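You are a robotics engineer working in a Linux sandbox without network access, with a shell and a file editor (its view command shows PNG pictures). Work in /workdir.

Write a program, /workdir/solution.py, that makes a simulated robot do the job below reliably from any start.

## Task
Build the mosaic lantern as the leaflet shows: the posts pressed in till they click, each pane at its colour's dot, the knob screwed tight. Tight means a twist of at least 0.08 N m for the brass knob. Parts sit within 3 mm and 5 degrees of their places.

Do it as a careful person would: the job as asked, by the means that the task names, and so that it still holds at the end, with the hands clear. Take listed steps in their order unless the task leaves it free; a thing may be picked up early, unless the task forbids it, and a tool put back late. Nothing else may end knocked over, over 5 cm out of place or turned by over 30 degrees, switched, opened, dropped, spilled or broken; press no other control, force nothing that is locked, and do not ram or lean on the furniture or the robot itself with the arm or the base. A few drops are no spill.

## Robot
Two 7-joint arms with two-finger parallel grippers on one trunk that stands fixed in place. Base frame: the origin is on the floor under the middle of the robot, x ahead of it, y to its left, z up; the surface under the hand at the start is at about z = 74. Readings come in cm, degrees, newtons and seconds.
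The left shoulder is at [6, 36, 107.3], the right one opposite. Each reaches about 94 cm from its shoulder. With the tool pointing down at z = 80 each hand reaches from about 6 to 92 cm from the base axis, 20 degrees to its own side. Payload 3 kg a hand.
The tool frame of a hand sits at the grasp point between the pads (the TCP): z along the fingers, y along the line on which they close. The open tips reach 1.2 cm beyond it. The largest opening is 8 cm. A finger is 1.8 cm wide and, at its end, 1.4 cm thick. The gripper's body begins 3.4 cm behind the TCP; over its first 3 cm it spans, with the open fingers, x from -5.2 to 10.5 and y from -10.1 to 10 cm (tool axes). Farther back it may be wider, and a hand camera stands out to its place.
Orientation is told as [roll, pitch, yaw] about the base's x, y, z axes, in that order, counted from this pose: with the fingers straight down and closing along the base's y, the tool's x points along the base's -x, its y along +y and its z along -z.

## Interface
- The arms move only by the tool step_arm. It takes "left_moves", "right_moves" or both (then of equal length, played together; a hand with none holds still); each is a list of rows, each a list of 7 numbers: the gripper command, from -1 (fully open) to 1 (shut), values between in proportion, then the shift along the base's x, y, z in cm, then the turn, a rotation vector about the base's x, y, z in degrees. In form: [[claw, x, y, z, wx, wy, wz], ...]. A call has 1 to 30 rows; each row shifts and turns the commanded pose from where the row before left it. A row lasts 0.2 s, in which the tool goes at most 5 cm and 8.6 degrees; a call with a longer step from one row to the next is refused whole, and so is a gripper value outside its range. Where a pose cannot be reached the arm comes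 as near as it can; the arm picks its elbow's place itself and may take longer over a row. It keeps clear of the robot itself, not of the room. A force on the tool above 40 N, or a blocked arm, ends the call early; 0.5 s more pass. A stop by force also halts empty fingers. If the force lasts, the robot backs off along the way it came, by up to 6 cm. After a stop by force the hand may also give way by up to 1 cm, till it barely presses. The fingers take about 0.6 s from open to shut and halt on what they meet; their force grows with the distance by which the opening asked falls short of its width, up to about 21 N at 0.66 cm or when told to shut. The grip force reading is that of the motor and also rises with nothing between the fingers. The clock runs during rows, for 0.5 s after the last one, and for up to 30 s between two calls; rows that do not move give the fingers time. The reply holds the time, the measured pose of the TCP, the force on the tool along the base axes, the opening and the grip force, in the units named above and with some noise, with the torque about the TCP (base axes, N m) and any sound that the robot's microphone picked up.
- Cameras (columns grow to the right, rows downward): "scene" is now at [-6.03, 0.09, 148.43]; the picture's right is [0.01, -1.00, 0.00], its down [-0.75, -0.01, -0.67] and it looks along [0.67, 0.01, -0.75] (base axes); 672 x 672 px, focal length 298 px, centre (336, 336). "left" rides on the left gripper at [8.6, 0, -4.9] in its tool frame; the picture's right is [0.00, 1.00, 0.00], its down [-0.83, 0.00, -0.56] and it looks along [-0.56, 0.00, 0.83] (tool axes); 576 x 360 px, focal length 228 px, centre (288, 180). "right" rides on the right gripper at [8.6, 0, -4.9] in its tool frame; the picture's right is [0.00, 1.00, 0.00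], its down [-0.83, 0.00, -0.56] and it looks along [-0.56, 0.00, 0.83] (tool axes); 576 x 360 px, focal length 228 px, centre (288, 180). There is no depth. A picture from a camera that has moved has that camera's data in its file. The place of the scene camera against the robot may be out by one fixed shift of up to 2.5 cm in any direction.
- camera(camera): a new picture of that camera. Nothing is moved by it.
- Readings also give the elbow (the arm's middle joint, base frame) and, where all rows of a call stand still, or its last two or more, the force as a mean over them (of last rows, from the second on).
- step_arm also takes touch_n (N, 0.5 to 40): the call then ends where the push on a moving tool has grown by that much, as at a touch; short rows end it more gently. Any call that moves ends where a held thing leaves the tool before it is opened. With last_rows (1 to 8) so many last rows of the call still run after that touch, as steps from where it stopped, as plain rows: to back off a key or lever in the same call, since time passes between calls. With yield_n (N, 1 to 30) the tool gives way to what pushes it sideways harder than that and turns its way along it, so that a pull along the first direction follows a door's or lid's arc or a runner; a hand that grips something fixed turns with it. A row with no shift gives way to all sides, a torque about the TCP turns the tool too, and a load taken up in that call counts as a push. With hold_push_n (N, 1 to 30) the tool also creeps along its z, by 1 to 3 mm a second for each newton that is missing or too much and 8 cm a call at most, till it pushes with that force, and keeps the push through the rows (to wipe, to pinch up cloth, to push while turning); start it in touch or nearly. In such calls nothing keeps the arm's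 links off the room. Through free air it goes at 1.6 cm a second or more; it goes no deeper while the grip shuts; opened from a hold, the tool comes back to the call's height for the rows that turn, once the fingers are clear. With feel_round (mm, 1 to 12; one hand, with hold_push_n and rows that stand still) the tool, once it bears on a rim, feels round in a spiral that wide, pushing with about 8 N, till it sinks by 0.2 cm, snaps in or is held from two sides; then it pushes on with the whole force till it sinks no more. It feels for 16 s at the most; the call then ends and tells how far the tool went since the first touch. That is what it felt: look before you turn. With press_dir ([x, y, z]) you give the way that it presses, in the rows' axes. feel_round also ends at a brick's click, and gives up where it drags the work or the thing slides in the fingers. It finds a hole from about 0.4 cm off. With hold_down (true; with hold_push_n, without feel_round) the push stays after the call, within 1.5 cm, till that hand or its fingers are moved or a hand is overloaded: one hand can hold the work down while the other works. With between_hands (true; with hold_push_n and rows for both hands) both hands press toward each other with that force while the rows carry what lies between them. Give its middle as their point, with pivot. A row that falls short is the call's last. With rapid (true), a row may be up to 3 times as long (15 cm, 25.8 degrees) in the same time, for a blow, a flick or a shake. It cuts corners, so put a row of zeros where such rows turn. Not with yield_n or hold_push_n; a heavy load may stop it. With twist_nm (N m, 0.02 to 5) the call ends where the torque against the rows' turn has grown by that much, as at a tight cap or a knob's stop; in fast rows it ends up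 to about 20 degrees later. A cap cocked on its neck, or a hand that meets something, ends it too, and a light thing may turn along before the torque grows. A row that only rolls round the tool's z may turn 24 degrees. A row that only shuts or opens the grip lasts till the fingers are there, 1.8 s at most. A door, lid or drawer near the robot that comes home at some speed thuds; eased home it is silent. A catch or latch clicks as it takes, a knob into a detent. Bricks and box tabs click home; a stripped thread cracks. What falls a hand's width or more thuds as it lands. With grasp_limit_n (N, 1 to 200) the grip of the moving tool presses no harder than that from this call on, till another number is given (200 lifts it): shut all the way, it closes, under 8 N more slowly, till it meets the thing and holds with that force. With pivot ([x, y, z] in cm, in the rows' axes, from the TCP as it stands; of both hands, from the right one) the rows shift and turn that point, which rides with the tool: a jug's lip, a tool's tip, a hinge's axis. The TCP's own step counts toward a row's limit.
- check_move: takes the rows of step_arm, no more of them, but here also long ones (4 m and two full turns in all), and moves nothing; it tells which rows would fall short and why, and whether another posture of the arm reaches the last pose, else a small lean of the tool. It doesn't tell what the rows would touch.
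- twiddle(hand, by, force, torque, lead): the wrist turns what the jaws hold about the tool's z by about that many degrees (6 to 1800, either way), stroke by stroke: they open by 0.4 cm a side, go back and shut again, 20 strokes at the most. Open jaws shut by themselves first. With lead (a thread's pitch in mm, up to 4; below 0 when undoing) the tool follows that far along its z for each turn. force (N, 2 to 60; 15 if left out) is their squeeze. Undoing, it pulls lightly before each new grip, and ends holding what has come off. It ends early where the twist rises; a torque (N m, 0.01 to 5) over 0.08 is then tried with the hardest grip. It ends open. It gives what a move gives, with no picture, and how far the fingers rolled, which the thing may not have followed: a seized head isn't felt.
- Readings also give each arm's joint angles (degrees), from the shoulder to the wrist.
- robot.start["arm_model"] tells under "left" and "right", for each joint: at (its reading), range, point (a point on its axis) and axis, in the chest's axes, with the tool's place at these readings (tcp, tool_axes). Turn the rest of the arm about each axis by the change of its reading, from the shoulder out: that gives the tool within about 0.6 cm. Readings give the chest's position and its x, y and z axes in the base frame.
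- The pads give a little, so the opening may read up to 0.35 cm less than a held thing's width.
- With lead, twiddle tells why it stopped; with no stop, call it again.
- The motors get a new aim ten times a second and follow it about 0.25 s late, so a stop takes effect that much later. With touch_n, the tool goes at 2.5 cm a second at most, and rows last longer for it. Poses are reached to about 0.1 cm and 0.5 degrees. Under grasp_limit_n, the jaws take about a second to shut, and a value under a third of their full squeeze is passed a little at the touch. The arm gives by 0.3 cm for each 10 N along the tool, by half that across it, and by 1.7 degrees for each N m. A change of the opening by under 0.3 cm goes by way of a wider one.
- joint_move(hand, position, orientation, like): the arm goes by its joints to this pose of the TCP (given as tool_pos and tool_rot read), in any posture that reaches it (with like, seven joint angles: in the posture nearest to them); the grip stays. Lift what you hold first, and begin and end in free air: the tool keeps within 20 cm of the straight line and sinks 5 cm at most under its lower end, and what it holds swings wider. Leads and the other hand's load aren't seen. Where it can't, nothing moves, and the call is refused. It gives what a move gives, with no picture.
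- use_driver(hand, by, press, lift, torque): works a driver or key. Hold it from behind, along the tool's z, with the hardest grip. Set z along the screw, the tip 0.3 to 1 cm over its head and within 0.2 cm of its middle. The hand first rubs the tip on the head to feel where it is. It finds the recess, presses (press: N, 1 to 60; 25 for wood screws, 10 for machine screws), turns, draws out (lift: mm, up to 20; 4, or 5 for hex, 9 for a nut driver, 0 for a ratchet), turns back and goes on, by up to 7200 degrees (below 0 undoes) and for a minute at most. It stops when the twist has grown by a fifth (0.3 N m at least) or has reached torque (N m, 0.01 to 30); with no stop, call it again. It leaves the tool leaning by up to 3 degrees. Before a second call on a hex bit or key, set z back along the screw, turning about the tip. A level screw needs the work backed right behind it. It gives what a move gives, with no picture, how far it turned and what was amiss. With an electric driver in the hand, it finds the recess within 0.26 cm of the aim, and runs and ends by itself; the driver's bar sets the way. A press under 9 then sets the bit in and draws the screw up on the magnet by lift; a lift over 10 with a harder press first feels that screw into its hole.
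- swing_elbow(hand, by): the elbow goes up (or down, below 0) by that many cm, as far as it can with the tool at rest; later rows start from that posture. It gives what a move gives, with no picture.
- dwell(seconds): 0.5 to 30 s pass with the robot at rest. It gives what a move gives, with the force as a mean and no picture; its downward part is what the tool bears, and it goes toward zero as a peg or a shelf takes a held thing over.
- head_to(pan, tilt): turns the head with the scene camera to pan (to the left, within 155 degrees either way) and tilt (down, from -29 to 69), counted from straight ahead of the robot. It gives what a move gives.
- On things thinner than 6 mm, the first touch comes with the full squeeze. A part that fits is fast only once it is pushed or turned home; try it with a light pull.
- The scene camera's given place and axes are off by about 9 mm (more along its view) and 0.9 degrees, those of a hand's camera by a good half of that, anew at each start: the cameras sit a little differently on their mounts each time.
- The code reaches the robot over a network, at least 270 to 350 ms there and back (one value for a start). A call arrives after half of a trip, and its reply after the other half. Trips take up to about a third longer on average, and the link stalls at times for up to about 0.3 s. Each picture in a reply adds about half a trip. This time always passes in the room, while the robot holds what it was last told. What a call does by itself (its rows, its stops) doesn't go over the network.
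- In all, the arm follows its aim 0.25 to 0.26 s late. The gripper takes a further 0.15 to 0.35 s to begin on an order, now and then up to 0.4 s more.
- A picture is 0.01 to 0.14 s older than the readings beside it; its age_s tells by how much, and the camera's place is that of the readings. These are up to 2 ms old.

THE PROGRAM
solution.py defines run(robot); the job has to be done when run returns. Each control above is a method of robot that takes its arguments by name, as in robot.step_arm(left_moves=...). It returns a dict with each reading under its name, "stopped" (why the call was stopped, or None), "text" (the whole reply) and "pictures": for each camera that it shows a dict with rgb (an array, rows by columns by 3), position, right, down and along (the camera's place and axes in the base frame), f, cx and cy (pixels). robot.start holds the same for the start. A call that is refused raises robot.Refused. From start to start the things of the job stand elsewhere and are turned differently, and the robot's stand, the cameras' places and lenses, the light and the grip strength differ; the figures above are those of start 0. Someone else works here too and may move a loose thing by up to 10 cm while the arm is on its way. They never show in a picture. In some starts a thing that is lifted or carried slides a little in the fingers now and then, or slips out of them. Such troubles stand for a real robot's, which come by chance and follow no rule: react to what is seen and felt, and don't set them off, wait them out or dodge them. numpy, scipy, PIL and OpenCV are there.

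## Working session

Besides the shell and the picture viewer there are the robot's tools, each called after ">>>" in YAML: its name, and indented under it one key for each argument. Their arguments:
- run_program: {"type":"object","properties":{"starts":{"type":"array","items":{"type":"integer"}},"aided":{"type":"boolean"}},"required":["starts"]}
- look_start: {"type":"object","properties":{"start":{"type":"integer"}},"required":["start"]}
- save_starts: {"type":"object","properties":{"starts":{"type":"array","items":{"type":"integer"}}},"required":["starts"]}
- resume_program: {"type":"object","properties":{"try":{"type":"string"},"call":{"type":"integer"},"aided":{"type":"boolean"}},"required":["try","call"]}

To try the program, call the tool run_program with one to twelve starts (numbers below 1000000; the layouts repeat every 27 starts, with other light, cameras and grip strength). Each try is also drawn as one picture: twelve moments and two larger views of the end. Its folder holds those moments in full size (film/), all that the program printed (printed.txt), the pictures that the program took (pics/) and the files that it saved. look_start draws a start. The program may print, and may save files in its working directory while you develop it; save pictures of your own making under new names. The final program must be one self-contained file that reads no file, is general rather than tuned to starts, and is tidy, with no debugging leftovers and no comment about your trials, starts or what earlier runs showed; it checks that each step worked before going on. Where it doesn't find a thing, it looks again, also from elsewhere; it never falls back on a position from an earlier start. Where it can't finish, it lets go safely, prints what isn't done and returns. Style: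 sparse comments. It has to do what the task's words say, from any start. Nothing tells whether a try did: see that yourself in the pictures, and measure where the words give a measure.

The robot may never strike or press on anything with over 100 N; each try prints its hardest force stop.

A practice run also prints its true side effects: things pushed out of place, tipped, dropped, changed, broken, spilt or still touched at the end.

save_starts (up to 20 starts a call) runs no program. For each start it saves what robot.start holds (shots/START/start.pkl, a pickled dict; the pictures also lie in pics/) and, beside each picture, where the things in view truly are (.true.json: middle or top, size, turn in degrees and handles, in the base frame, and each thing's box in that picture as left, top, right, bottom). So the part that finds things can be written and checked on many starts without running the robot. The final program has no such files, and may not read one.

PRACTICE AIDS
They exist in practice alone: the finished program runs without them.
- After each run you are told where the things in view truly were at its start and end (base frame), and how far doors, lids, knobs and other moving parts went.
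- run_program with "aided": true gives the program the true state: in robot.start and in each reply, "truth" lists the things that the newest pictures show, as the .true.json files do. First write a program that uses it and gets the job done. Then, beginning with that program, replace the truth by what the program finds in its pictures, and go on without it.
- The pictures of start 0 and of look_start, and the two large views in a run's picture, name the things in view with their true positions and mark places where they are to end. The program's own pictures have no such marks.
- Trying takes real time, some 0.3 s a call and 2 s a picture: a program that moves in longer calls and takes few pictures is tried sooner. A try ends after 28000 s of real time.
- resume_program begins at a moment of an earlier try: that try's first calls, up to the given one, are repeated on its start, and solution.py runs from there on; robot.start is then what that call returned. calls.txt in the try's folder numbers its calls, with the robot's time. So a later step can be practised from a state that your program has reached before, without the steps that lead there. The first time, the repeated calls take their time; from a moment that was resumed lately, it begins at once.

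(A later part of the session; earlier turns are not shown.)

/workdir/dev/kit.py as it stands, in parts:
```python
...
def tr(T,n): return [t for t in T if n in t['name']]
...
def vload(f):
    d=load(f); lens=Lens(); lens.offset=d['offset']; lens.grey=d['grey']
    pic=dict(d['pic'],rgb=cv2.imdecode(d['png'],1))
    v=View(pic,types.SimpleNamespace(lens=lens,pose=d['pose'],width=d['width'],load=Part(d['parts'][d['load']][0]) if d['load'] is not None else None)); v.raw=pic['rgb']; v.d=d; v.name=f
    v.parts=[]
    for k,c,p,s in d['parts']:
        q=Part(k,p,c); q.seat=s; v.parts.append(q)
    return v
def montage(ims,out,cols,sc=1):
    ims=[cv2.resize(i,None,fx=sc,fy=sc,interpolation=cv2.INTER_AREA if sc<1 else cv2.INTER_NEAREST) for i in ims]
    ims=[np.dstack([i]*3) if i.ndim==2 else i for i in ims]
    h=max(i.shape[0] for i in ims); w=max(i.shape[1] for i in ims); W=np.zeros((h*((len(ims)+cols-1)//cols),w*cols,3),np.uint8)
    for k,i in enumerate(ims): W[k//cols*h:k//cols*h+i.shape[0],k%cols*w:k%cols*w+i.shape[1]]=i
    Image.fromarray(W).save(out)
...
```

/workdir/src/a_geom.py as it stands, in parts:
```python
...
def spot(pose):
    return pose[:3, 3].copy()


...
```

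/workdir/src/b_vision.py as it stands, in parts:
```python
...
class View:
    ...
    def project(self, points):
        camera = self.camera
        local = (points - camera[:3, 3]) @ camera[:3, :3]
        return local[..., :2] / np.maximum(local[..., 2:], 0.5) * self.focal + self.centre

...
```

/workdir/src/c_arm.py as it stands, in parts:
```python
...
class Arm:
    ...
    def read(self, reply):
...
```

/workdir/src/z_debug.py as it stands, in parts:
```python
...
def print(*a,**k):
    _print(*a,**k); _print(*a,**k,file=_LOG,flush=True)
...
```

```bash
cd /workdir; cat src/d_3rescue.py src/d_4job.py src/z_debug.py
```

```text
# ---------------------------------------------------------------- parts that have fallen

# Heights along a fallen part at which it may be gripped.
CATCH_HEIGHTS = {"candle": (3.5, 4.2, 2.5), "post": (2, 3.5, 5, 6.5, 8, 9.3), "pane": (2, 1, 3.5, 5, 6.5, 8.4, 9.3),
                 "roof": (4.9,), "knob": (1.6,)}
PANE_BREADTH = 4.3


class Rescue(Hands):
    def circle(self, part, centre):
        """Four close views round a place."""
        arm = self.use(min(self.arms, key=lambda a: gap(a.shoulder, centre)))
        height = max([TABLE + 16] + [other.surface()[:, 2].max() + 3.5 for other in self.others(part)])
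        arm.get_clear()
        return [arm.look_at(np.r_[centre[:2], height], roll, 0, 2.5) for roll in (70, 10, -50, -115)]

    def locate(self, part):
        """Finds a fallen part, however it has come to rest."""
        wide = []
        for lookout, needed in zip(itertools.cycle(LOOKOUTS), (0.5, 0.47, 0.44, 0.41, 0.38, 0.35)):
            centre = part.middle
            close = self.circle(part, centre)
            for carrier in (self.holder, self.rack):
                if gap(carrier.position, centre) < 18:
                    self.see(carrier, close)
            if self.search_fallen(part, close + wide[-2:]) < needed:
                wide += self.overview(lookout)
                self.search_fallen(part, wide[-6:])
            elif gap(part.middle, centre) < 6:
                part.fallen = not part.carrier if part.origin else lean(part.pose) > 0.5
                return
            part.carrier = None
        raise Hopeless(f"the {part} is nowhere on the mat")

    def purposes(self, arm, part, spin, angle, height, handing):
        """What can follow on such a grip of a fallen part, with what that costs."""
        if not part.origin:
            yield 0.15 * max(0, -55 - angle, angle - 35) + abs(height - GRASPS[part.kind][0]), "put down"
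            return
        if 80 <= angle <= 100 and height <= 3.5:
            yield 2 + 0.1 * abs(angle - 90) + abs(height - 2) + handing[arm], "hand over"
        if -10 <= angle <= 30 and height >= 8 and (part.kind == "post" or spin % 180 == 0):
            yield 0.5 * (height - 8) + self.strain_at(arm, part, self.target(part), tool_at(height * UP, spin, angle)), "keep"
        yield 12 + 0.05 * abs(abs(angle) - 90) + 0.1 * abs(height - 5), "put down"

    def plan_rescue(self, part):
        """The best way to grip a fallen part from above, if there is one."""
        spins, handing, options = range(0, 360, 90 if part.kind == "pane" else 15), self.handing_costs(part), []
        for pose, spin, angle in itertools.product(part.ways_up(), spins, range(-180, 180, 10)):
            slant = 180 - lean(pose @ tool_at((0, 0, 0), spin, angle))
            width = PANE_BREADTH if part.kind == "pane" and spin % 180 else GRASPS[part.kind][1]
            for arm, height in itertools.product(self.arms, CATCH_HEIGHTS[part.kind] if slant < 42 else ()):
                centred = pose @ tool_at(height * UP, spin, angle)
                cost, purpose = min(self.purposes(arm, part, spin, angle, height, handing))
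                cost += arm.strain(centred) + 0.04 * slant + 3 * abs(centred[2, 1])
                for aside, back in itertools.product((0, -0.55, 0.55), (0, 0.4, 0.83, 1.13)) if cost < np.inf else ():
                    tool = centred @ shift(aside, 0, -back)
                    if hand_corners(tool, width + 1.4, slice(2))[:, 2].min() > TABLE + 0.1:
                        options.append(Option(cost + 2 * abs(aside) + 1.5 * back, arm, tool, width + 1.4, (purpose, pose)))
        return cheapest(options, self.obstacles())

    def drag_ways(self, part):
        """Shifts, best first, that slide a lying part to where it can be gripped, without running it into anything."""
        pose, flat = part.pose, part.at(squared(part)[1])
        flat.pose = shift(z=TABLE - flat.lowest) @ flat.pose
        cost, core, ranked = self.place_costs(part, 0.5), apply(pose, CORES[part.kind]), []
        standing = cKDTree(self.obstacles(part)[:, :2])
        for yaw, length in itertools.product(range(0, 360, 10 if part.kind == "pane" else 180), range(3, 24, 2)):
            way = length * direction(heading(pose[:3, 2]) + yaw)
            rubbing = [(0.6 - standing.query((core + step * unit(way))[:, :2])[0]).clip(0).sum() for step in range(length + 1)]
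            ranked.append((cost(shift(*way) @ flat.pose) + 0.15 * length + 4 * np.diff(rubbing).clip(0).sum(), way))
        checked = []
        for rank, way in sorted(ranked, key=lambda item: item[0])[:12]:
            part.pose = shift(*way) @ flat.pose
            if rank < np.inf:
                checked.append((rank + 15 * (not self.plan_rescue(part)), way))
        part.pose = pose
        return [way for _, way in sorted(checked, key=lambda item: item[0])]

    def plan_drag(self, part):
        surface, obstacles, options = part.surface(), self.obstacles(part), []
        for aside, along in itertools.product((0, -1.2, 1.2) if part.kind == "pane" else (0,), (0.5, 0.3, 0.7, 0.15, 0.85)):
            point = apply(part.pose, (aside, 0, along * part.height))
            point[2] = surface[np.linalg.norm(surface[:, :2] - point[:2], axis=1) < 1.2, 2].max()
            for arm, yaw, tilt in itertools.product(self.arms, ANY_SPIN, (0, 15, -20)):
                tool = tool_at(point, yaw, tilt) @ shift(z=-1.2 - 0.015 * abs(tilt))
                options.append(Option(arm.strain(tool) + abs(aside) + 4 * abs(along - 0.5) + 0.05 * abs(tilt), arm, tool, 0))
        for way in self.drag_ways(part) if lean(part.pose) > 55 else ():
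            reachable = [option for option in options if option.arm.strain(shift(*way) @ option.tool) < np.inf]
            plan = cheapest(reachable, np.concatenate([obstacles - share * way for share in np.linspace(0, 1, 6)]))
            if plan:
                return plan.arm, plan.tool, way
        raise Trouble(f"no hand can get at the fallen {part}")

    def drag(self, part):
        """Where the hand has no room to grip a lying part, the shut fingertips press on it and slide it out."""
        arm, tool, way = self.plan_drag(part)
        self.use(arm).get_clear()
        arm.opening = 0.0
        arm.travel(shift(z=6) @ tool)
        if arm.move(shift(z=0.4) @ tool, pace=0.4, touch_n=5):
            arm.play([[0] * 6] * 8, hold_push_n=4, press_dir=[0, 0, -1])
            arm.move(shift(*way) @ arm.pose, pace=0.6, hold_push_n=4, press_dir=[0, 0, -1])
            part.pose = shift(*way) @ part.pose
        arm.rise(3, pace=1, rest=0)

    def rescue(self, part):
        """Picks a fallen part up; gives the arm that holds it ready for its seat, or None if it has only been moved."""
        plan = self.plan_rescue(part)
        if not plan:
            return self.drag(part)
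        _, arm, tool, opening, (purpose, pose) = plan
        self.use(arm).get_clear()
        arm.opening = opening
        arm.travel(tool @ shift(z=-9))
        if arm.move(tool @ shift(z=-2.5), pace=0.5, touch_n=6):
            arm.settle(tool @ shift(z=-2.5), within=0.1)
            if arm.move(tool, pace=0.25, touch_n=5):
                arm.settle(tool, within=0.15, depth=0.06, tries=4)
        there = np.linalg.norm(spot(arm.pose) - spot(tool)) < 0.6
        if not (there and arm.grip(part, pose, opening - 1.4) and self.draw_out(arm)):
            arm.move(tool @ shift(z=-9), pace=1.5)
            raise Lost(part, "cannot be gripped")
        arm.rise(7, pace=1.2, rest=0)
        if purpose == "put down":
            return self.put_down(arm)
        self.show_load(arm)
        return self.hand_over(arm) if purpose == "hand over" else arm

    def hand_over(self, giver):
        """The other hand takes, from above, what this one holds up by its foot."""
        part, taker = giver.load, self.other(giver)
        giver.move(righting(part.pose[:3, 2], spot(giver.pose)) @ giver.pose)
        if part.kind == "post":  # with the two grips at right angles, each sets the post straight in one direction
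            part.pose = shift(*part.position) @ turn(z=heading(giver.pose[:3, 1]))
        tool = self.plan_grasp(part, self.target(part), [taker], giver)[1]
        taker.opening = GRASPS[part.kind][2]
        taker.move(at_height(taker.pose, tool[2, 3] + 7), shift(z=7) @ tool, pace=3, rest=1)
        if not (self.close_in(taker, part, tool) and taker.grip(part, levelled(part.pose), GRASPS[part.kind][1])):
            taker.rise(7, pace=1)
            raise Trouble(f"the {part} cannot be handed over")
        giver.let_go(2)
        giver.withdraw(14)
        return taker


# ---------------------------------------------------------------- the job

def passing(points, start, end):
    """How near the level line from start to end comes to the points."""
    line, offsets = (end - start)[:2], points[:, :2] - start[:2]
    along = (offsets @ line / max(line @ line, 1e-9)).clip(0, 1)
    return np.linalg.norm(offsets - along[:, None] * line, axis=1).min()


class Job(Rescue):
    def reachable(self, site, leeway=0):
        return gap(site, self.left.shoulder) < 73 + leeway and gap(site, self.right.shoulder) < 78 + leeway

    def choose_site(self):
        """Where the base must stand for both arms to reach all of it, and whether the knob is in the way."""
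        start, knob = self.base.position, self.knob.position
        fixed = [part.surface() for part in (self.holder, self.rack, self.roof)]
        allowed = [min(8.6, passing(points, start, start) - 0.05) for points in fixed]
        best = (np.inf, None, None)
        for site in level_grid(np.arange(61, 78, 0.5), np.arange(-15, 16, 0.5), TABLE).reshape(-1, 3):
            left, right = (gap(site, arm.shoulder) for arm in self.arms)
            blocked = gap(site, knob) < 14.5 or passing(knob[None], start, site) < 9.8
            cost = max(0, left - 70) + 0.5 * max(0, right - 74) + 0.1 * gap(start, site) + 3 * blocked
            if not self.reachable(site) or cost > best[0]:
                continue
            if all(passing(points, start, site) > room for points, room in zip(fixed, allowed)):
                cost += sum(0.5 * max(0, 10 - passing(points, site, site)) for points in fixed)
                best = min(best, (cost, site, blocked), key=lambda option: option[0])
        if best[1] is None:
            raise Trouble("there is no room for the base within reach")
        return best[1:]

    def draw_base_near(self):
        """Slides the base, by the candle or a post in it, to where both arms reach all of it."""
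        handle = min(filter(self.fitted, self.posts), key=lambda post: post.position[0], default=self.candle)
        for _ in range(3):
            site, blocked = self.choose_site()
            if blocked:
                self.put_down(self.take(self.knob, self.knob.pose, self.arms),
                              lambda place: gap(place, site) > 16 and passing(place[None], self.base.position, site) > 11)
            elif gap(site, self.base.position) < 2 and self.reachable(self.base.position, 1):
                return
            pull = shift(*(site - self.base.position) * (1, 1, 0))
            arm = self.reach_for(handle, pull @ handle.pose, self.arms)
            arm.jaws(0.0)
            start = spot(arm.pose)
            arm.move(pull @ arm.pose, pace=0.5, touch_n=20)
            self.move(self.base, shift(*(spot(arm.pose) - start) * (1, 1, 0)))
            arm.let_go()
            self.inspect(arm, arm.pose)

    def straighten(self):
        """A pane can tip over to one side of its slot; the fingers stand it up again."""
        arm, panes = self.left, [pane for pane in self.panes if self.fitted(pane)]
        for attempt in range(12):
            self.see_panes(self.use(arm), panes)
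            pane = max(panes, key=lambda p: lean(p.pose))
            if lean(pane.pose) < (1.8 if attempt < 6 else 2.5):
                return
            self.reach_for(pane, levelled(pane.pose), [arm]).ease_off(0.6, 1.7)
        raise Lost(pane, "keeps leaning")

    def see_panes(self, arm, panes):
        """Measures the lean of the panes in the base, from above."""
        above = (arm.pose if gap(spot(arm.pose), self.base.position) < 8 else arm.home).copy()
        above[:3, 3] = self.base.position + 20 * UP + 1.5 * levelled(above)[:3, 0]
        around = [shift(*self.base.position) @ turn(z=yaw) @ shift(*-self.base.position) @ above for yaw in (60, -60, 120, -120)]
        for pose in [above] + sorted(around, key=arm.strain)[:3]:
            arm.move(at_height(arm.pose, max(arm.pose[2, 3], above[2, 3])), pose)
            self.see_base(arm.look())
            panes = [pane for pane in panes if not self.see_tipped(pane, arm.view)]
            if not panes:
                return
        raise Lost(panes[0], "does not stand in its slot")

    # ------------------------------------------------------------ one step for each kind of part, which the arm holds

    def fit_candle(self, arm, seat):
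        self.insert(arm, seat, 6)
        self.release(arm, seat)
        self.inspect(arm, arm.pose)
        if not self.see(self.candle, [arm.view], (0.2, 0.2, 0, 0, 0, 0)):
            raise Lost(self.candle, "does not stand in its recess")

    def fit_post(self, arm, seat):
        for _ in range(3):
            self.insert(arm, seat, 14)
            if not arm.clicked:
                arm.rise(-1.0, pace=0.15, touch_n=22, rest=0)
            if arm.clicked:
                return self.release(arm, seat)
            arm.rise(3, pace=0.8)
        raise Trouble("a post does not click")

    def fit_pane(self, arm, seat):
        pane = arm.load
        tool = self.insert(arm, seat, 5) @ shift(y=arm.hold[1, 3])
        arm.settle(at_height(tool, arm.pose[2, 3]), within=0.06, tries=3)
        arm.ease_off(0.7, 1.7)
        pane.pose, pane.carrier = self.base.pose @ seat, self.base

    def fit_roof(self, arm, seat):
        seated = self.insert(arm, seat, 6) @ arm.hold
        self.release(arm, inverse(self.base.pose) @ seated)
        for view in arm.views_from([shift(z=7) @ arm.pose @ turn(z=yaw) for yaw in (0, 30)]):
            self.roof.pose = seated
            if self.see(self.roof, [view], (0.5, 0.5, 1.0, 3, 3, 3)):
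                error = inverse(seated) @ self.roof.pose
                if np.linalg.norm(spot(error)) < 0.4 and lean(error) < 2.5:
                    return
        raise Lost(self.roof, "does not sit on the posts")

    def set_on_stud(self, arm):
        over = shift(z=6) @ self.plan_release(arm, self.roof.pose @ STUD)
        views = self.use(arm).views_from(over @ turn(z=yaw) for yaw in (0, 30, -30))
        if not any(self.see_held(arm, view) and self.see(self.roof, [view], (1.0, 1.0, 0, 0, 0, 3)) for view in views):
            raise Trouble("the roof's stud cannot be measured")
        near = shift(z=0.8) @ self.plan_release(arm, levelled(self.roof.pose) @ STUD)
        arm.move(near, pace=0.5, touch_n=6)
        arm.settle(near, spot(arm.hold))
        arm.rise(-1.3, pace=0.12, touch_n=4)
        arm.load = None

    def fit_knob(self, arm, _):
        """A knob that is tight too early, or never, has not taken the thread well and is started once more."""
        for least in (0.8 * THREAD, 0.5 * THREAD):
            self.set_on_stud(arm)
            if arm.screw(1.6 * THREAD) > least and "torque" in arm.stopped:
                self.knob.pose, self.knob.carrier = levelled(self.roof.pose) @ CAP, self.base
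                return arm.get_clear()
            arm.screw(-1.4 * THREAD)
            if not (arm.grip(self.knob, arm.pose @ arm.hold, GRASPS["knob"][1]) and self.draw_out(arm)):
                raise Lost(self.knob, "is not screwed tight")
        raise Trouble("the knob does not take the thread")

    def release(self, arm, seat):
        part = arm.load
        arm.let_go()
        part.pose, part.carrier = self.base.pose @ seat, self.base

    # ------------------------------------------------------------ the order of the steps

    def waiting(self):
        return [part for part in (self.candle, *self.posts, *self.panes, self.roof, self.knob) if not self.fitted(part)]

    def next_part(self):
        """The leaflet's order; a fallen part comes first, unless others must be taken out of the way."""
        def rank(part):
            stuck = part.fallen and not self.plan_rescue(part)
            colour = PANE_ORDER.index(part.colour) if part.colour else 0
            return stuck, colour, part.carrier is not None, gap(part.position, self.left.shoulder)

        return min((part for part in self.waiting() if part.kind == self.waiting()[0].kind), key=rank)

    def step(self):
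        for arm in self.arms:
            if arm.load:
                self.put_down(arm)
        for part in self.parts:
            if part.fallen:
                self.locate(part)
        in_sight = gap(self.roof.position, self.base.position) > 10 and not any(part.fallen for part in self.parts)
        if in_sight and any(map(self.fitted, self.panes)):
            self.straighten()
        settled = any(map(self.fitted, self.posts)) and self.reachable(self.base.position, 1)
        if in_sight and self.fitted(self.candle) and not settled:
            self.draw_base_near()
        part = self.next_part()
        arm = self.rescue(part) if part.fallen else self.take(part, self.target(part), [self.left] if part.origin else self.arms)
        if arm:
            getattr(self, "fit_" + part.kind)(arm, self.seat_for(part))

    def build(self):
        """Goes on after a trouble with whatever is then to be done, as long as that gets anywhere."""
        idle, fewest = 0, len(self.waiting())
        while self.waiting() and idle < 10:
            try:
                if not self.mat:
                    self.survey()
                self.step()
            except Trouble as trouble:
                print("Trouble:", trouble)
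                if isinstance(trouble, Hopeless):
                    return
                if isinstance(trouble, Lost) and trouble.part.kind in GRASPS:
                    trouble.part.fallen, trouble.part.carrier = True, None
            idle = idle + 1 if len(self.waiting()) >= fewest else 0
            fewest = min(fewest, len(self.waiting()))

    def finish(self):
        for arm in self.arms:
            with contextlib.suppress(Trouble):
                if arm.load:
                    self.put_down(arm)
        for arm in self.arms:
            with contextlib.suppress(Trouble):
                arm.get_clear()
                arm.travel(arm.home)


def run(robot):
    job = Job(robot)
    job.build()
    job.finish()
    if job.waiting():
        print("Not fitted:", ", ".join(map(str, job.waiting())))
    else:
        print("The lantern is built.")

# ======== dev only: logging
import pickle as _pk, sys as _sys
_LOG=open('log.txt','w'); _N=[0,0]; _JOB=[None]
_print=print
def print(*a,**k):
    _print(*a,**k); _print(*a,**k,file=_LOG,flush=True)
def dbg(*a): _print(*a,file=_LOG,flush=True)
def _who(d=2):
    f=_sys._getframe(d); n=[]
    while f and len(n)<12:
        if f.f_code.co_name not in('run','_run','build','<module>','move','rise','play','_w','<genexpr>','<listcomp>','_read','read','<lambda>','step','_weigh'): n.append(f.f_code.co_name)
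        if f.f_code.co_name in('build','run'): break
        f=f.f_back
    return '<'.join(n[:4])
_read0=Arm.read
def _read(self,reply):
    _read0(self,reply); self.reply=reply
    extra=[l for l in reply['text'].split('\n') if not l.startswith(('t:','left_','right_','chest','head','left joints','right joints','stops so far'))]
    s=' '.join(extra).replace('; the commanded pose now lies on the row\'s line, as far along as the tool got','').replace('the force on the tool changed by as much as was asked','TOUCH')
    h=self.hand
    dbg(f"{reply['t']:.1f} {h[0]} {_who()} p{reply[h+'_tool_pos']} r{reply[h+'_tool_rot']} F{reply[h+'_wrist_force']} M{reply.get(h+'_mean force','')} T{reply[h+'_torque']} w{self.width} j4 {reply[h+'_joint angles'][3]} j7 {reply[h+'_joint angles'][6]} {s}")
    if reply['stopped'] and 'as much as was asked' not in reply['stopped'] and 'torque asked' not in reply['stopped']: _print('!!STOP',reply['t'],_who(),reply['stopped'][:150])
Arm.read=_read
def _now(): return max(a.reply['t'] for a in _JOB[0].arms)
def _look(self):
    r=self.robot.camera(camera=self.hand); pic=r['pictures'][self.hand]; v=self.view=View(pic,self); v.truth=r.get('truth'); _N[0]+=1; v.n=_N[0]
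    tag=[w for w in _who(2).split('<') if w not in('views_from','look_at')][0].replace('see_panes','straighten'); job=_JOB[0]
    meta={k:x for k,x in pic.items() if k!='rgb'}
    _pk.dump(dict(png=cv2.imencode('.png',pic['rgb'])[1],pic=meta,hand=self.hand,pose=self.pose,width=self.width,truth=v.truth,offset=self.lens.offset,grey=self.lens.grey,
        t=_now(),who=_who(1),hold=self.hold if self.load else None,load=job.parts.index(self.load) if self.load else None,colours=job.colours,
        lenses={a.hand:(a.lens.offset,a.lens.grey) for a in job.arms},
        parts=[(p.kind,p.colour,p.pose,job.parts.index(p.carrier) if p.carrier else None) for p in job.parts]),open(f'v{_N[0]:03d}_{tag}.pkl','wb'))
    dbg('   PIC',_N[0],tag)
    return v
Arm.look=_look
_init0=Job.__init__
def _init(self,robot): _JOB[0]=self; _init0(self,robot)
Job.__init__=_init
def _wrap(cls,name,show):
    f=getattr(cls,name)
    def _w(self,*a,**k):
        before={p:p.pose for p in self.parts}; r=f(self,*a,**k); show(self,r,before,*a); return r
    setattr(cls,name,_w)
def _name(part): return {'base':'lantern base','candle':'pillar candle','roof':'lantern roof','knob':'brass knob','post':'brass post','holder':'post holder','rack':'pane holder'}.get(part.kind) or f'{part.colour} mosaic pane'
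def _err(part,view):
    ts=[t for t in view.truth or [] if t['name']==_name(part)]
    if not ts or part.pose is None: return ''
    t=min(ts,key=lambda t:np.linalg.norm(t['centre']-part.middle))
    return f"ERR {((apply(part.pose,[0,0,t['size'][2]/2])-t['centre'])@levelled(view.tool)[:3,:3]).round(2)} tilt {lean(part.pose):.1f}/{t['tilt']}"
_match0=match; _Q=[0]
def match(*a): _Q[0]=_match0(*a); return _Q[0]
def _d(p,b): return (p.position-spot(b[p])).round(2) if b[p] is not None and p.pose is not None else ''
def _see(s,r,b,part,views,*a):
    dbg('   see',_now(),part,r,f'q{_Q[0]:.2f}',_d(part,b),f'lean {lean(part.pose):.1f}',_err(part,views[-1]))
_wrap(Scene,'see',_see)
def _held(s,r,b,arm,view):
    d=_d(arm.load,b); (dbg if r and abs(d[2])<.4 else print)('   held',_now(),arm.load,r,f'q{_Q[0]:.2f}',(d@levelled(view.tool)[:3,:3]).round(2),_err(arm.load,view))
_wrap(Scene,'see_held',_held)
_wrap(Scene,'search',lambda s,r,b,part,views:(dbg if r and b[part] is None else print)('   search',_now(),part,r,part.pose is not None and part.position.round(1),_err(part,views[-1])))
_wrap(Scene,'see_dots',lambda s,r,b,v:dbg('   dots',_now(),r,s.base.position.round(3),round(heading(s.base.pose[:3,0]),2),_err(s.base,v)))
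_wrap(Hands,'calibrate',lambda s,r,b:(dbg if r else print)('   cal',r,[(spot(arm.lens.offset).round(3),turn_between(np.eye(4),arm.lens.offset).round(2)) for arm in s.arms],s.base.position.round(3),round(heading(s.base.pose[:3,0]),2)))
_wrap(Hands,'enter',lambda s,r,b,arm,tool,force:dbg('   enter',_now(),arm.load,r,(spot(arm.pose)-spot(tool)).round(2)))

_wrap(Scene,'search_fallen',lambda s,r,b,part,views:dbg('   fallen',_now(),part,f'q{r:.2f} n{len(views)}',part.middle.round(1),'in',part.carrier,_err(part,views[0])))
_wrap(Scene,'see_tipped',lambda s,r,b,part,view:dbg('   tipped',_now(),part,r,f'q{_Q[0]:.2f}',_err(part,view),f'lean {lean(part.pose):.1f}'))
_wrap(Hands,'show_load',lambda s,r,b,arm:print('   shown',_now(),arm.load,f'q{_Q[0]:.2f}',spot(arm.hold).round(2),_err(arm.load,s.other(arm).view)))
_wrap(Rescue,'plan_rescue',lambda s,r,b,part:(print if _who(3).startswith('rescue') else dbg)('   plan',part,r and f'{r.cost:.1f} {r.arm.hand} {r.purpose[0]} slant {180-lean(r.tool):.0f} at {apply(inverse(r.purpose[1]),spot(r.tool)).round(1)}'))
_weigh0=Arm.weigh
def _weigh(self):
    w=_weigh0(self); dbg('   weigh',self.load,w); return w
Arm.weigh=_weigh
_wrap(Rescue,'locate',lambda s,r,b,part:print('   located',_now(),part,part.middle.round(1),f'lean {lean(part.pose):.0f}','in',part.carrier))
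_wrap(Rescue,'drag',lambda s,r,b,part:print('   dragged',_now(),part,_d(part,b)))
_wrap(Scene,'mark_mat',lambda s,r,b,v:dbg('   mat',s.mat))
```

```bash
cd /workdir; cat dev/kit.py dev/full.py dev/res.py dev/x_job.py dev/ed.py; ls dev; ls runs | tail -20; ls runs/038_start53 | head -20; cat runs/038_start53/printed.txt | tail -30
```

```text
import sys,json,pickle,glob,time,os,types
from PIL import Image, ImageDraw
for f in ('a_geom','b_vision','b_wshape','c_arm','d_1scene'):
    if os.path.exists(f'/workdir/src/{f}.py'): exec(compile(open(f'/workdir/src/{f}.py').read(),f'/workdir/src/{f}.py','exec'))
np.set_printoptions(suppress=True,linewidth=200,precision=3)
def load(f): return pickle.load(open(f,'rb'))
def mkarm(read,h):
    read=dict(read); read.setdefault('text',''); read.setdefault('stopped',None)
    return Arm(types.SimpleNamespace(start=read),h)
def startviews(s):
    d=load(f'/workdir/shots/{s}/start.pkl'); out=[]
    for h in('left','right'):
        a=mkarm(d,h)
        if abs(a.pose[1,3])<50: out.append(View(d['pictures'][h],a))
    return out
def starttruth(s):
    T={}
    for c in ['scene','left','right']:
        for t in json.load(open(f'/workdir/shots/{s}/pics/000_{c}.true.json'))['things']: T[(t['name'],tuple(t['centre']))]=t
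    return list(T.values())
def tr(T,n): return [t for t in T if n in t['name']]
def yawof(p): return heading(p[:3,0])
NAMES={'base':'lantern base','candle':'pillar candle','roof':'lantern roof','knob':'brass knob','post':'brass post','holder':'post holder','rack':'pane holder'}
def pname(p): return NAMES.get(p.kind) or f'{p.colour} mosaic pane'
def tpose(t):
    dy=90 if 'lantern' in t['name'] else 0
    return shift(t['centre'][0],t['centre'][1],t['centre'][2]-t['size'][2]/2)@turn(z=t['yaw']+dy)
def vload(f):
    d=load(f); lens=Lens(); lens.offset=d['offset']; lens.grey=d['grey']
    pic=dict(d['pic'],rgb=cv2.imdecode(d['png'],1))
    v=View(pic,types.SimpleNamespace(lens=lens,pose=d['pose'],width=d['width'],load=Part(d['parts'][d['load']][0]) if d['load'] is not None else None)); v.raw=pic['rgb']; v.d=d; v.name=f
    v.parts=[]
    for k,c,p,s in d['parts']:
        q=Part(k,p,c); q.seat=s; v.parts.append(q)
    return v
def montage(ims,out,cols,sc=1):
    ims=[cv2.resize(i,None,fx=sc,fy=sc,interpolation=cv2.INTER_AREA if sc<1 else cv2.INTER_NEAREST) for i in ims]
    ims=[np.dstack([i]*3) if i.ndim==2 else i for i in ims]
    h=max(i.shape[0] for i in ims); w=max(i.shape[1] for i in ims); W=np.zeros((h*((len(ims)+cols-1)//cols),w*cols,3),np.uint8)
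    for k,i in enumerate(ims): W[k//cols*h:k//cols*h+i.shape[0],k%cols*w:k%cols*w+i.shape[1]]=i
    Image.fromarray(W).save(out)
def draw(v,parts,others,box=None,sc=3,pad=25,img=None,gain=1.0):
    o=Outline(v,parts,others or [Part('knob',shift(0,0,0))],160); im=(v.rgb*150*gain).clip(0,255).astype(np.uint8) if img is None else np.dstack([(img*255).astype(np.uint8)]*3)
    px=np.concatenate([v.project(p) for _,p,_ in o.strokes]) if o.strokes else np.array([[288,180.]])
    c=(px.min(0)+px.max(0))/2; h=np.array(box) /2 if box else np.ptp(px,axis=0)/2+pad
    x0,y0=(c-h).astype(int); w,hh=(2*h).astype(int)
    M=np.float32([[sc,0,(-x0+.5)*sc-.5],[0,sc,(-y0+.5)*sc-.5]]); im=cv2.warpAffine(im,M,(int(w*sc),int(hh*sc)),flags=cv2.INTER_CUBIC)
    for p in px@M[:,:2].T+M[:,2]: cv2.circle(im,tuple((p*16).astype(int)),12,(255,0,0),-1,cv2.LINE_AA,4)
    return np.ascontiguousarray(im[::-1,::-1])
# full classes without a robot: job=mkjob(vfile)
exec(open('/workdir/dev/kit.py').read())
for f in ('d_2hands','d_3rescue','d_4job'): exec(compile(open(f'/workdir/src/{f}.py').read(),f'/workdir/src/{f}.py','exec'))
def mkjob(f):
    d=load(f); st=load('/workdir/shots/0/start.pkl'); st.setdefault('stopped',None); st.setdefault('text','')
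    job=Job(types.SimpleNamespace(start=st)); job.colours=d['colours']
    first=[load(g) for g in sorted(glob.glob(os.path.dirname(f)+'/v*_reach_for.pkl'))[:1]][0]
    for p,(k,c,pose,car) in zip(job.parts,first['parts']):
        p.colour,p.pose=c,pose
        if car: p.origin=(job.parts[car],inverse(job.parts[car].pose)@levelled(pose))
    job.mark_mat([vload(g) for g in sorted(glob.glob(os.path.dirname(f)+"/v*_overview.pkl"))[:2]])
    for p,(k,c,pose,car) in zip(job.parts,d['parts']): p.colour,p.pose,p.carrier=c,pose,job.parts[car] if car is not None else None
    for a in job.arms: a.lens.offset,a.lens.grey=d['lenses'][a.hand]; a.pose=a.home.copy()
    return job
def plot(job,out,extra=(),sc=9):
    im=np.full((50*sc,110*sc,3),255,np.uint8)
    P=lambda p:np.c_[(55-p[:,1])*sc,(95-p[:,0])*sc].astype(np.int32)
    cv2.polylines(im,[P(np.array([job.mat[0],(job.mat[0][0],job.mat[1][1]),job.mat[1],(job.mat[1][0],job.mat[0][1])]))],True,(200,200,200))
    for p in job.others():
        cv2.polylines(im,[cv2.convexHull(P(apply(p.pose,SHAPES[p.kind][0])))],True,{'yellow':(200,160,0),'green':(0,160,0),'purple':(160,0,200)}.get(p.stuff,(0,0,0)))
    for pts,c in extra: cv2.polylines(im,[cv2.convexHull(P(pts))],True,c)
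    if out: Image.fromarray(im).save(out)
    return im
# res.py vfile [test.py] : solution = debug build + saved state + test (default: finish the job); prints the call number
exec(open('/workdir/dev/full.py').read())
import base64,subprocess
f=sys.argv[1]; job=mkjob(f); d=load(f); d.pop('png'); d.pop('truth')
d.update(mat=job.mat,leaflet=job.leaflet.astype(np.float16),origins=[p.origin and (job.parts.index(p.origin[0]),p.origin[1]) for p in job.parts])
s=f'''
_STATE=_pk.loads(__import__('base64').b64decode({base64.b64encode(pickle.dumps(d))!r}))
def restore(robot):
    job=Job(robot); job.colours=_STATE['colours']; job.mat=_STATE['mat']; job.leaflet=_STATE['leaflet'].astype(float)
    for a in job.arms: a.lens.offset,a.lens.grey=_STATE['lenses'][a.hand]; a.opening=a.width; a.posture=_POSTURE[a.hand]
    for p,(k,c,pose,car),o in zip(job.parts,_STATE['parts'],_STATE['origins']):
        p.colour,p.pose,p.carrier,p.origin=c,pose,job.parts[car] if car is not None else None,o and (job.parts[o[0]],o[1])
        p.fallen=not p.carrier and k in GRASPS and bool(o or p.position[2]>TABLE+.3 or lean(pose)>1)
    if _STATE['load'] is not None:
        a=job.left if _STATE['hand']=='left' else job.right; a.load=job.parts[_STATE['load']]; a.hold=_STATE['hold']; a.gripped=a.width; a.opening=0; a.load.fallen=False
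    return job
_POSTURE=dict(left=[5.4, 7.7, 4.7, 117.4, -0.8, 54.8, 10.5],right=[6.9, -2.7, 4.8, 121.5, 0.3, 61.3, 11.5])
def run(robot):
    job=restore(robot); job.build(); job.finish(); print(_now(),[str(p) for p in job.waiting()])
'''+(open(sys.argv[2]).read() if sys.argv[2:] else '')
open('/tmp/extra.py','w').write(s); subprocess.run(['./build.sh','debug','/tmp/extra.py'])
n=int(os.path.basename(f)[1:4]); print([l for l in open(os.path.dirname(f)+'/calls.txt') if 'camera' in l][n-1])

# dev only: let go on purpose after a number of carried rows
_ARMED={}
_play0=Arm.play
def _play(self,rows,**guard):
    if self.load and self.load in _ARMED and not guard:
        k=_ARMED[self.load]
        if k<len(rows):
            del _ARMED[self.load]; print('   DROP',_now(),self.load,'row',k,'at',(spot(self.pose)+np.sum([r[:3] for r in rows[:k+2]],axis=0)).round())
            rows=list(rows[:k+5])+[[0]*6]*(k+5-len(rows)); claw=1-(self.width+1.6)/4
            moves=[[1.0 if i<k else claw,*map(float,r)] for i,r in enumerate(rows)]
            self.robot.step_arm(**{self.hand+'_moves':moves[-30:]})
            rows=[[0]*6]*3
        else: _ARMED[self.load]-=len(rows)
    elif guard: _ARMED.pop(self.load,None)
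    return _play0(self,rows,**guard)
Arm.play=_play
_PLAN={}
_take0=Hands.take
def _take(self,part,*a):
    if not _PLAN:
        rng=_PLAN['rng']=np.random.default_rng(int(self.base.position[0]*1e5)%100000)
        for p in [self.posts[rng.integers(6)],self.panes[rng.integers(6)],[self.candle,self.candle,self.knob,self.roof][rng.integers(4)]]: _PLAN[p]=int(rng.integers(2,20))
    arm=_take0(self,part,*a)
    if part in _PLAN: _ARMED[part]=_PLAN.pop(part)
    return arm
Hands.take=_take
def sub(f,a,b):
    f='/workdir/src/'+f; s=open(f).read(); assert s.count(a)==1,(f,a,s.count(a)); open(f,'w').write(s.replace(a,b))
def between(f,start,end,new):
    f='/workdir/src/'+f; s=open(f).read(); assert s.count(start)==1,(start,s.count(start)); i=s.index(start); j=s.index(end,i+1) if end else len(s); open(f,'w').write(s[:i]+new+s[j:])
ba0.py
ba1.py
cal0r.npy
colstat.py
ed.py
exp_common.py
full.py
handview.py
holder.py
kit.py
lib0.py
mk.sh
mont.py
pk.py
pv.py
res.py
site.py
stack.py
t_base.py
t_cal.py
t_col.py
t_dbg.py
t_dots.py
t_fall.py
t_find.py
t_held.py
t_held2.py
t_lean.py
t_see.py
t_shape.py
t_var.py
vis0.py
x_cont.py
x_drop.py
x_job.py
035_start27
035_start28
035_start29
036_start29
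037_start40
037_start41
037_start42
037_start43
037_start44
037_start45
037_start46
037_start47
038_start48
038_start49
038_start50
038_start51
038_start52
038_start53
038_start54
038_start55
calls.txt
film
film.png
log.txt
pics
printed.txt
solution.py
v001_overview.pkl
v002_overview.pkl
v003_calibrate.pkl
v004_calibrate.pkl
v005_calibrate.pkl
v006_calibrate.pkl
v007_calibrate.pkl
v008_calibrate.pkl
v009_calibrate.pkl
v010_calibrate.pkl
v011_calibrate.pkl
v012_calibrate.pkl
v013_calibrate.pkl
   DROP 150.4 post row 3 at [ 67. -10.  88.]
Trouble: the post slipped out of the fingers
   located 176.9 post [66.6 -9.7 79.2] lean 0 in None
   plan post 1.0 right keep slant 0 at [-0.  0.  8.]
   shown 213.8 post q0.74 [0.07 0.02 7.27] ERR [-0.02 -0.07 -0.02] tilt 0.6/0
   DROP 528.5 green pane row 2 at [83. 25. 95.]
Trouble: the green pane slipped out of the fingers
   located 577.2 green pane [77.  29.  74.2] lean 90 in None
   plan green pane 5.0 left hand over slant 0 at [ 0.  -1.1  2. ]
   shown 622.8 green pane q0.85 [ 2.06 -0.05  1.17] ERR [ 0.   -0.02 -0.08] tilt 0.7/180
   DROP 897.0 knob row 13 at [62. -6. 98.]
Trouble: the knob slipped out of the fingers
   located 942.2 knob [59.  10.2 75.4] lean 164 in None
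   plan knob None
   dragged 970.5 knob [-2.67 10.67  0.  ]
   located 1010.4 knob [58.8 11.8 75.3] lean 137 in None
   plan knob None
   dragged 1036.0 knob [-2.07  8.76  0.  ]
   located 1052.9 knob [56.7 20.1 75.4] lean 0 in None
!!STOP 1112.7 screw<fit_knob the grip shut on nothing
!!STOP 1115.0 screw<fit_knob the jaws are shut, and hold nothing
Trouble: the knob is not screwed tight
Trouble: the knob is nowhere on the mat
Not fitted: knob
```

```bash
cd /workdir; cat > /tmp/k.py <<'E'
exec(open('/workdir/dev/kit.py').read())
for f in sorted(glob.glob('runs/038_start53/v*_circle.pkl'))[-24:]+sorted(glob.glob('runs/038_start55/v*_circle.pkl'))[-8:]:
    v=vload(f); t=tr(v.d['truth'] or [],'knob')
    print(f[-28:], t[0] if t else None)
E
python /tmp/k.py
```

```text
/038_start53/v108_circle.pkl {'name': 'brass knob', 'centre': [55.7, 46.1, 75.3], 'size': [2.5, 2.5, 2.7], 'yaw': 111.0, 'tilt': 90, 'foot_top_z': [73.7, 76.8]}
/038_start53/v109_circle.pkl {'name': 'brass knob', 'centre': [55.7, 46.1, 75.3], 'size': [2.5, 2.5, 2.7], 'yaw': 111.0, 'tilt': 90, 'foot_top_z': [73.7, 76.8]}
/038_start53/v110_circle.pkl {'name': 'brass knob', 'centre': [55.7, 46.1, 75.3], 'size': [2.5, 2.5, 2.7], 'yaw': 111.0, 'tilt': 90, 'foot_top_z': [73.7, 76.8]}
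/038_start53/v111_circle.pkl {'name': 'brass knob', 'centre': [55.7, 46.1, 75.3], 'size': [2.5, 2.5, 2.7], 'yaw': 111.0, 'tilt': 90, 'foot_top_z': [73.7, 76.8]}
/038_start53/v114_circle.pkl {'name': 'brass knob', 'centre': [55.7, 46.1, 75.3], 'size': [2.5, 2.5, 2.7], 'yaw': 111.0, 'tilt': 90, 'foot_top_z': [73.7, 76.8]}
/038_start53/v115_circle.pkl {'name': 'brass knob', 'centre': [55.7, 46.1, 75.3], 'size': [2.5, 2.5, 2.7], 'yaw': 111.0, 'tilt': 90, 'foot_top_z': [73.7, 76.8]}
/038_start53/v116_circle.pkl {'name': 'brass knob', 'centre': [55.7, 46.1, 75.3], 'size': [2.5, 2.5, 2.7], 'yaw': 111.0, 'tilt': 90, 'foot_top_z': [73.7, 76.8]}
/038_start53/v117_circle.pkl {'name': 'brass knob', 'centre': [55.7, 46.1, 75.3], 'size': [2.5, 2.5, 2.7], 'yaw': 111.0, 'tilt': 90, 'foot_top_z': [73.7, 76.8]}
/038_start53/v120_circle.pkl {'name': 'brass knob', 'centre': [55.7, 46.1, 75.3], 'size': [2.5, 2.5, 2.7], 'yaw': 111.0, 'tilt': 90, 'foot_top_z': [73.7, 76.8]}
/038_start53/v121_circle.pkl {'name': 'brass knob', 'centre': [55.7, 46.1, 75.3], 'size': [2.5, 2.5, 2.7], 'yaw': 111.0, 'tilt': 90, 'foot_top_z': [73.7, 76.8]}
/038_start53/v122_circle.pkl {'name': 'brass knob', 'centre': [55.7, 46.1, 75.3], 'size': [2.5, 2.5, 2.7], 'yaw': 111.0, 'tilt': 90, 'foot_top_z': [73.7, 76.8]}
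/038_start53/v123_circle.pkl {'name': 'brass knob', 'centre': [55.7, 46.1, 75.3], 'size': [2.5, 2.5, 2.7], 'yaw': 111.0, 'tilt': 90, 'foot_top_z': [73.7, 76.8]}
/038_start53/v126_circle.pkl {'name': 'brass knob', 'centre': [55.7, 46.1, 75.3], 'size': [2.5, 2.5, 2.7], 'yaw': 111.0, 'tilt': 90, 'foot_top_z': [73.7, 76.8]}
/038_start53/v127_circle.pkl {'name': 'brass knob', 'centre': [55.7, 46.1, 75.3], 'size': [2.5, 2.5, 2.7], 'yaw': 111.0, 'tilt': 90, 'foot_top_z': [73.7, 76.8]}
/038_start53/v128_circle.pkl {'name': 'brass knob', 'centre': [55.7, 46.1, 75.3], 'size': [2.5, 2.5, 2.7], 'yaw': 111.0, 'tilt': 90, 'foot_top_z': [73.7, 76.8]}
/038_start53/v129_circle.pkl {'name': 'brass knob', 'centre': [55.7, 46.1, 75.3], 'size': [2.5, 2.5, 2.7], 'yaw': 111.0, 'tilt': 90, 'foot_top_z': [73.7, 76.8]}
/038_start53/v132_circle.pkl {'name': 'brass knob', 'centre': [55.7, 46.1, 75.3], 'size': [2.5, 2.5, 2.7], 'yaw': 111.0, 'tilt': 90, 'foot_top_z': [73.7, 76.8]}
/038_start53/v133_circle.pkl {'name': 'brass knob', 'centre': [55.7, 46.1, 75.3], 'size': [2.5, 2.5, 2.7], 'yaw': 111.0, 'tilt': 90, 'foot_top_z': [73.7, 76.8]}
/038_start53/v134_circle.pkl {'name': 'brass knob', 'centre': [55.7, 46.1, 75.3], 'size': [2.5, 2.5, 2.7], 'yaw': 111.0, 'tilt': 90, 'foot_top_z': [73.7, 76.8]}
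/038_start53/v135_circle.pkl {'name': 'brass knob', 'centre': [55.7, 46.1, 75.3], 'size': [2.5, 2.5, 2.7], 'yaw': 111.0, 'tilt': 90, 'foot_top_z': [73.7, 76.8]}
/038_start53/v138_circle.pkl {'name': 'brass knob', 'centre': [55.7, 46.1, 75.3], 'size': [2.5, 2.5, 2.7], 'yaw': 111.0, 'tilt': 90, 'foot_top_z': [73.7, 76.8]}
/038_start53/v139_circle.pkl {'name': 'brass knob', 'centre': [55.7, 46.1, 75.3], 'size': [2.5, 2.5, 2.7], 'yaw': 111.0, 'tilt': 90, 'foot_top_z': [73.7, 76.8]}
/038_start53/v140_circle.pkl {'name': 'brass knob', 'centre': [55.7, 46.1, 75.3], 'size': [2.5, 2.5, 2.7], 'yaw': 111.0, 'tilt': 90, 'foot_top_z': [73.7, 76.8]}
/038_start53/v141_circle.pkl {'name': 'brass knob', 'centre': [55.7, 46.1, 75.3], 'size': [2.5, 2.5, 2.7], 'yaw': 111.0, 'tilt': 90, 'foot_top_z': [73.7, 76.8]}
/038_start55/v107_circle.pkl {'name': 'brass knob', 'centre': [68.9, -13.1, 75.3], 'size': [2.5, 2.5, 2.7], 'yaw': 121.0, 'tilt': 0, 'foot_top_z': [74.0, 76.7]}
/038_start55/v108_circle.pkl {'name': 'brass knob', 'centre': [68.9, -13.1, 75.3], 'size': [2.5, 2.5, 2.7], 'yaw': 121.0, 'tilt': 0, 'foot_top_z': [74.0, 76.7]}
/038_start55/v109_circle.pkl {'name': 'brass knob', 'centre': [68.9, -13.1, 75.3], 'size': [2.5, 2.5, 2.7], 'yaw': 121.0, 'tilt': 0, 'foot_top_z': [74.0, 76.7]}
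/038_start55/v110_circle.pkl {'name': 'brass knob', 'centre': [68.9, -13.1, 75.3], 'size': [2.5, 2.5, 2.7], 'yaw': 121.0, 'tilt': 0, 'foot_top_z': [74.0, 76.7]}
/038_start55/v111_circle.pkl {'name': 'brass knob', 'centre': [68.9, -13.1, 75.3], 'size': [2.5, 2.5, 2.7], 'yaw': 121.0, 'tilt': 0, 'foot_top_z': [74.0, 76.7]}
/038_start55/v112_circle.pkl {'name': 'brass knob', 'centre': [68.9, -13.1, 75.3], 'size': [2.5, 2.5, 2.7], 'yaw': 121.0, 'tilt': 0, 'foot_top_z': [74.0, 76.7]}
/038_start55/v113_circle.pkl {'name': 'brass knob', 'centre': [68.9, -13.1, 75.3], 'size': [2.5, 2.5, 2.7], 'yaw': 121.0, 'tilt': 0, 'foot_top_z': [74.0, 76.7]}
/038_start55/v114_circle.pkl {'name': 'brass knob', 'centre': [68.9, -13.1, 75.3], 'size': [2.5, 2.5, 2.7], 'yaw': 121.0, 'tilt': 0, 'foot_top_z': [74.0, 76.7]}
```

```bash
cd /workdir; grep -n "PIC\|fallen" runs/038_start53/log.txt | sed -n '/PIC 8[5-9]/,$p' | head -70; cat > /tmp/k.py <<'E'
exec(open('/workdir/dev/kit.py').read())
for n in range(86,114):
    f=glob.glob(f'runs/038_start53/v{n:03d}_*')[0]
    v=vload(f); t=tr(v.d['truth'] or [],'knob')
    print(f[-18:], (t[0]['centre'],t[0]['yaw'],t[0]['tilt'],t[0]['foot_top_z']) if t else None)
E
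python /tmp/k.py
```

```text
584:   PIC 85 reach_for
597:   PIC 86 circle
599:   PIC 87 circle
601:   PIC 88 circle
603:   PIC 89 circle
604:   fallen 919.3 knob q0.68 n4 [59.  10.3 75.3] in None ERR [ 0.18 -0.   -0.04] tilt 39.5/162
607:   PIC 90 circle
609:   PIC 91 circle
611:   PIC 92 circle
613:   PIC 93 circle
615:   fallen 942.2 knob q0.79 n4 [59.  10.2 75.4] in None ERR [-0.01  0.04  0.09] tilt 164.3/162
639:   PIC 94 circle
641:   PIC 95 circle
643:   PIC 96 circle
645:   PIC 97 circle
647:   fallen 987.3 knob q0.77 n4 [58.8 11.8 75.3] in None ERR [-0.05  0.1  -0.05] tilt 132.7/131
650:   PIC 98 circle
652:   PIC 99 circle
654:   PIC 100 circle
656:   PIC 101 circle
658:   fallen 1010.4 knob q0.78 n4 [58.8 11.8 75.3] in None ERR [-0.04  0.05 -0.04] tilt 137.0/131
682:   PIC 102 circle
684:   PIC 103 circle
686:   PIC 104 circle
688:   PIC 105 circle
690:   fallen 1052.9 knob q0.62 n4 [56.7 20.1 75.4] in None ERR [-0.06  0.01  0.15] tilt 0.0/90
695:   PIC 106 reach_for
704:   PIC 107 set_on_stud
717:   PIC 108 circle
719:   PIC 109 circle
721:   PIC 110 circle
723:   PIC 111 circle
724:   fallen 1135.9 knob q0.00 n4 [61.6 -6.6 92. ] in None ERR [-39.75  35.1   16.66] tilt 0.2/90
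727:   PIC 112 overview
729:   PIC 113 overview
730:   fallen 1148.1 knob q0.00 n2 [61.6 -6.6 92. ] in None ERR [-5.78 52.71 16.66] tilt 0.2/90
733:   PIC 114 circle
735:   PIC 115 circle
737:   PIC 116 circle
739:   PIC 117 circle
740:   fallen 1166.5 knob q0.00 n6 [61.6 -6.6 92. ] in None ERR [-39.63  35.23  16.66] tilt 0.2/90
743:   PIC 118 overview
745:   PIC 119 overview
746:   fallen 1178.6 knob q0.00 n4 [61.6 -6.6 92. ] in None ERR [-5.78 52.71 16.66] tilt 0.2/90
749:   PIC 120 circle
751:   PIC 121 circle
753:   PIC 122 circle
755:   PIC 123 circle
756:   fallen 1198.4 knob q0.00 n6 [61.6 -6.6 92. ] in None ERR [-39.69  35.16  16.66] tilt 0.2/90
759:   PIC 124 overview
761:   PIC 125 overview
762:   fallen 1212.3 knob q0.00 n6 [61.6 -6.6 92. ] in None ERR [-5.78 52.71 16.66] tilt 0.2/90
765:   PIC 126 circle
767:   PIC 127 circle
769:   PIC 128 circle
771:   PIC 129 circle
772:   fallen 1232.2 knob q0.00 n6 [61.6 -6.6 92. ] in None ERR [-39.38  35.51  16.66] tilt 0.2/90
775:   PIC 130 overview
777:   PIC 131 overview
778:   fallen 1246.5 knob q0.00 n6 [61.6 -6.6 92. ] in None ERR [25.42 46.54 16.66] tilt 0.2/90
781:   PIC 132 circle
783:   PIC 133 circle
785:   PIC 134 circle
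787:   PIC 135 circle
788:   fallen 1267.9 knob q0.00 n6 [61.6 -6.6 92. ] in None ERR [-39.57  35.3   16.66] tilt 0.2/90
791:   PIC 136 overview
793:   PIC 137 overview
794:   fallen 1280.5 knob q0.00 n6 [61.6 -6.6 92. ] in None ERR [-19.57  49.28  16.66] tilt 0.2/90
797:   PIC 138 circle
799:   PIC 139 circle
53/v086_circle.pkl ([59.1, 10.2, 75.3], 55.0, 162, [73.5, 77.2])
53/v087_circle.pkl ([59.1, 10.2, 75.3], 55.0, 162, [73.5, 77.2])
53/v088_circle.pkl ([59.0, 10.2, 75.3], 55.0, 162, [73.5, 77.2])
53/v089_circle.pkl ([59.0, 10.2, 75.3], 55.0, 162, [73.5, 77.2])
53/v090_circle.pkl ([59.0, 10.2, 75.3], 55.0, 162, [73.5, 77.2])
53/v091_circle.pkl ([59.0, 10.2, 75.3], 54.0, 162, [73.5, 77.2])
53/v092_circle.pkl ([59.0, 10.2, 75.3], 54.0, 162, [73.5, 77.2])
53/v093_circle.pkl ([59.0, 10.2, 75.3], 54.0, 162, [73.5, 77.2])
53/v094_circle.pkl ([58.7, 11.8, 75.3], 44.0, 131, [73.1, 77.6])
53/v095_circle.pkl ([58.7, 11.8, 75.3], 44.0, 131, [73.1, 77.6])
53/v096_circle.pkl ([58.7, 11.8, 75.3], 44.0, 131, [73.1, 77.6])
53/v097_circle.pkl ([58.7, 11.8, 75.3], 44.0, 131, [73.1, 77.6])
53/v098_circle.pkl ([58.7, 11.8, 75.3], 44.0, 131, [73.1, 77.6])
53/v099_circle.pkl ([58.7, 11.8, 75.3], 44.0, 131, [73.1, 77.6])
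53/v100_circle.pkl ([58.7, 11.8, 75.3], 44.0, 131, [73.1, 77.6])
53/v101_circle.pkl ([58.7, 11.8, 75.3], 44.0, 131, [73.1, 77.6])
53/v102_circle.pkl ([56.7, 20.1, 75.2], 11.0, 90, [73.4, 77.0])
53/v103_circle.pkl ([56.7, 20.1, 75.2], 11.0, 90, [73.4, 77.0])
53/v104_circle.pkl ([56.7, 20.1, 75.2], 11.0, 90, [73.4, 77.0])
53/v105_circle.pkl ([56.7, 20.1, 75.2], 11.0, 90, [73.4, 77.0])
v106_reach_for.pkl ([56.7, 20.1, 75.2], 11.0, 90, [73.4, 77.0])
07_set_on_stud.pkl ([61.6, -6.4, 97.6], -18.0, 89, [95.8, 99.4])
53/v108_circle.pkl ([55.7, 46.1, 75.3], 111.0, 90, [73.7, 76.8])
53/v109_circle.pkl ([55.7, 46.1, 75.3], 111.0, 90, [73.7, 76.8])
53/v110_circle.pkl ([55.7, 46.1, 75.3], 111.0, 90, [73.7, 76.8])
53/v111_circle.pkl ([55.7, 46.1, 75.3], 111.0, 90, [73.7, 76.8])
/v112_overview.pkl ([55.7, 46.1, 75.3], 111.0, 90, [73.7, 76.8])
/v113_overview.pkl ([55.7, 46.1, 75.3], 111.0, 90, [73.7, 76.8])
```

```bash
cd /workdir; cat > /tmp/k.py <<'E'
exec(open('/workdir/dev/kit.py').read())
ims=[]
for n in (90,91,92,93,98,99,100,101,102,103,104,105,106):
    f=glob.glob(f'runs/038_start53/v{n:03d}_*')[0]
    v=vload(f); t=tr(v.d['truth'] or [],'knob')[0]
    c=v.project(np.array(t['centre'])); d=np.linalg.norm(spot(v.camera)-t['centre']); sc=200/(3.6*228/d)
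    M=np.float32([[sc,0,100-c[0]*sc],[0,sc,100-c[1]*sc]]); ims.append(cv2.warpAffine(v.raw,M,(200,200),flags=cv2.INTER_CUBIC)[::-1,::-1])
montage(ims,'/tmp/k.png',4)
E
python /tmp/k.py
```

```text
(no output)
```

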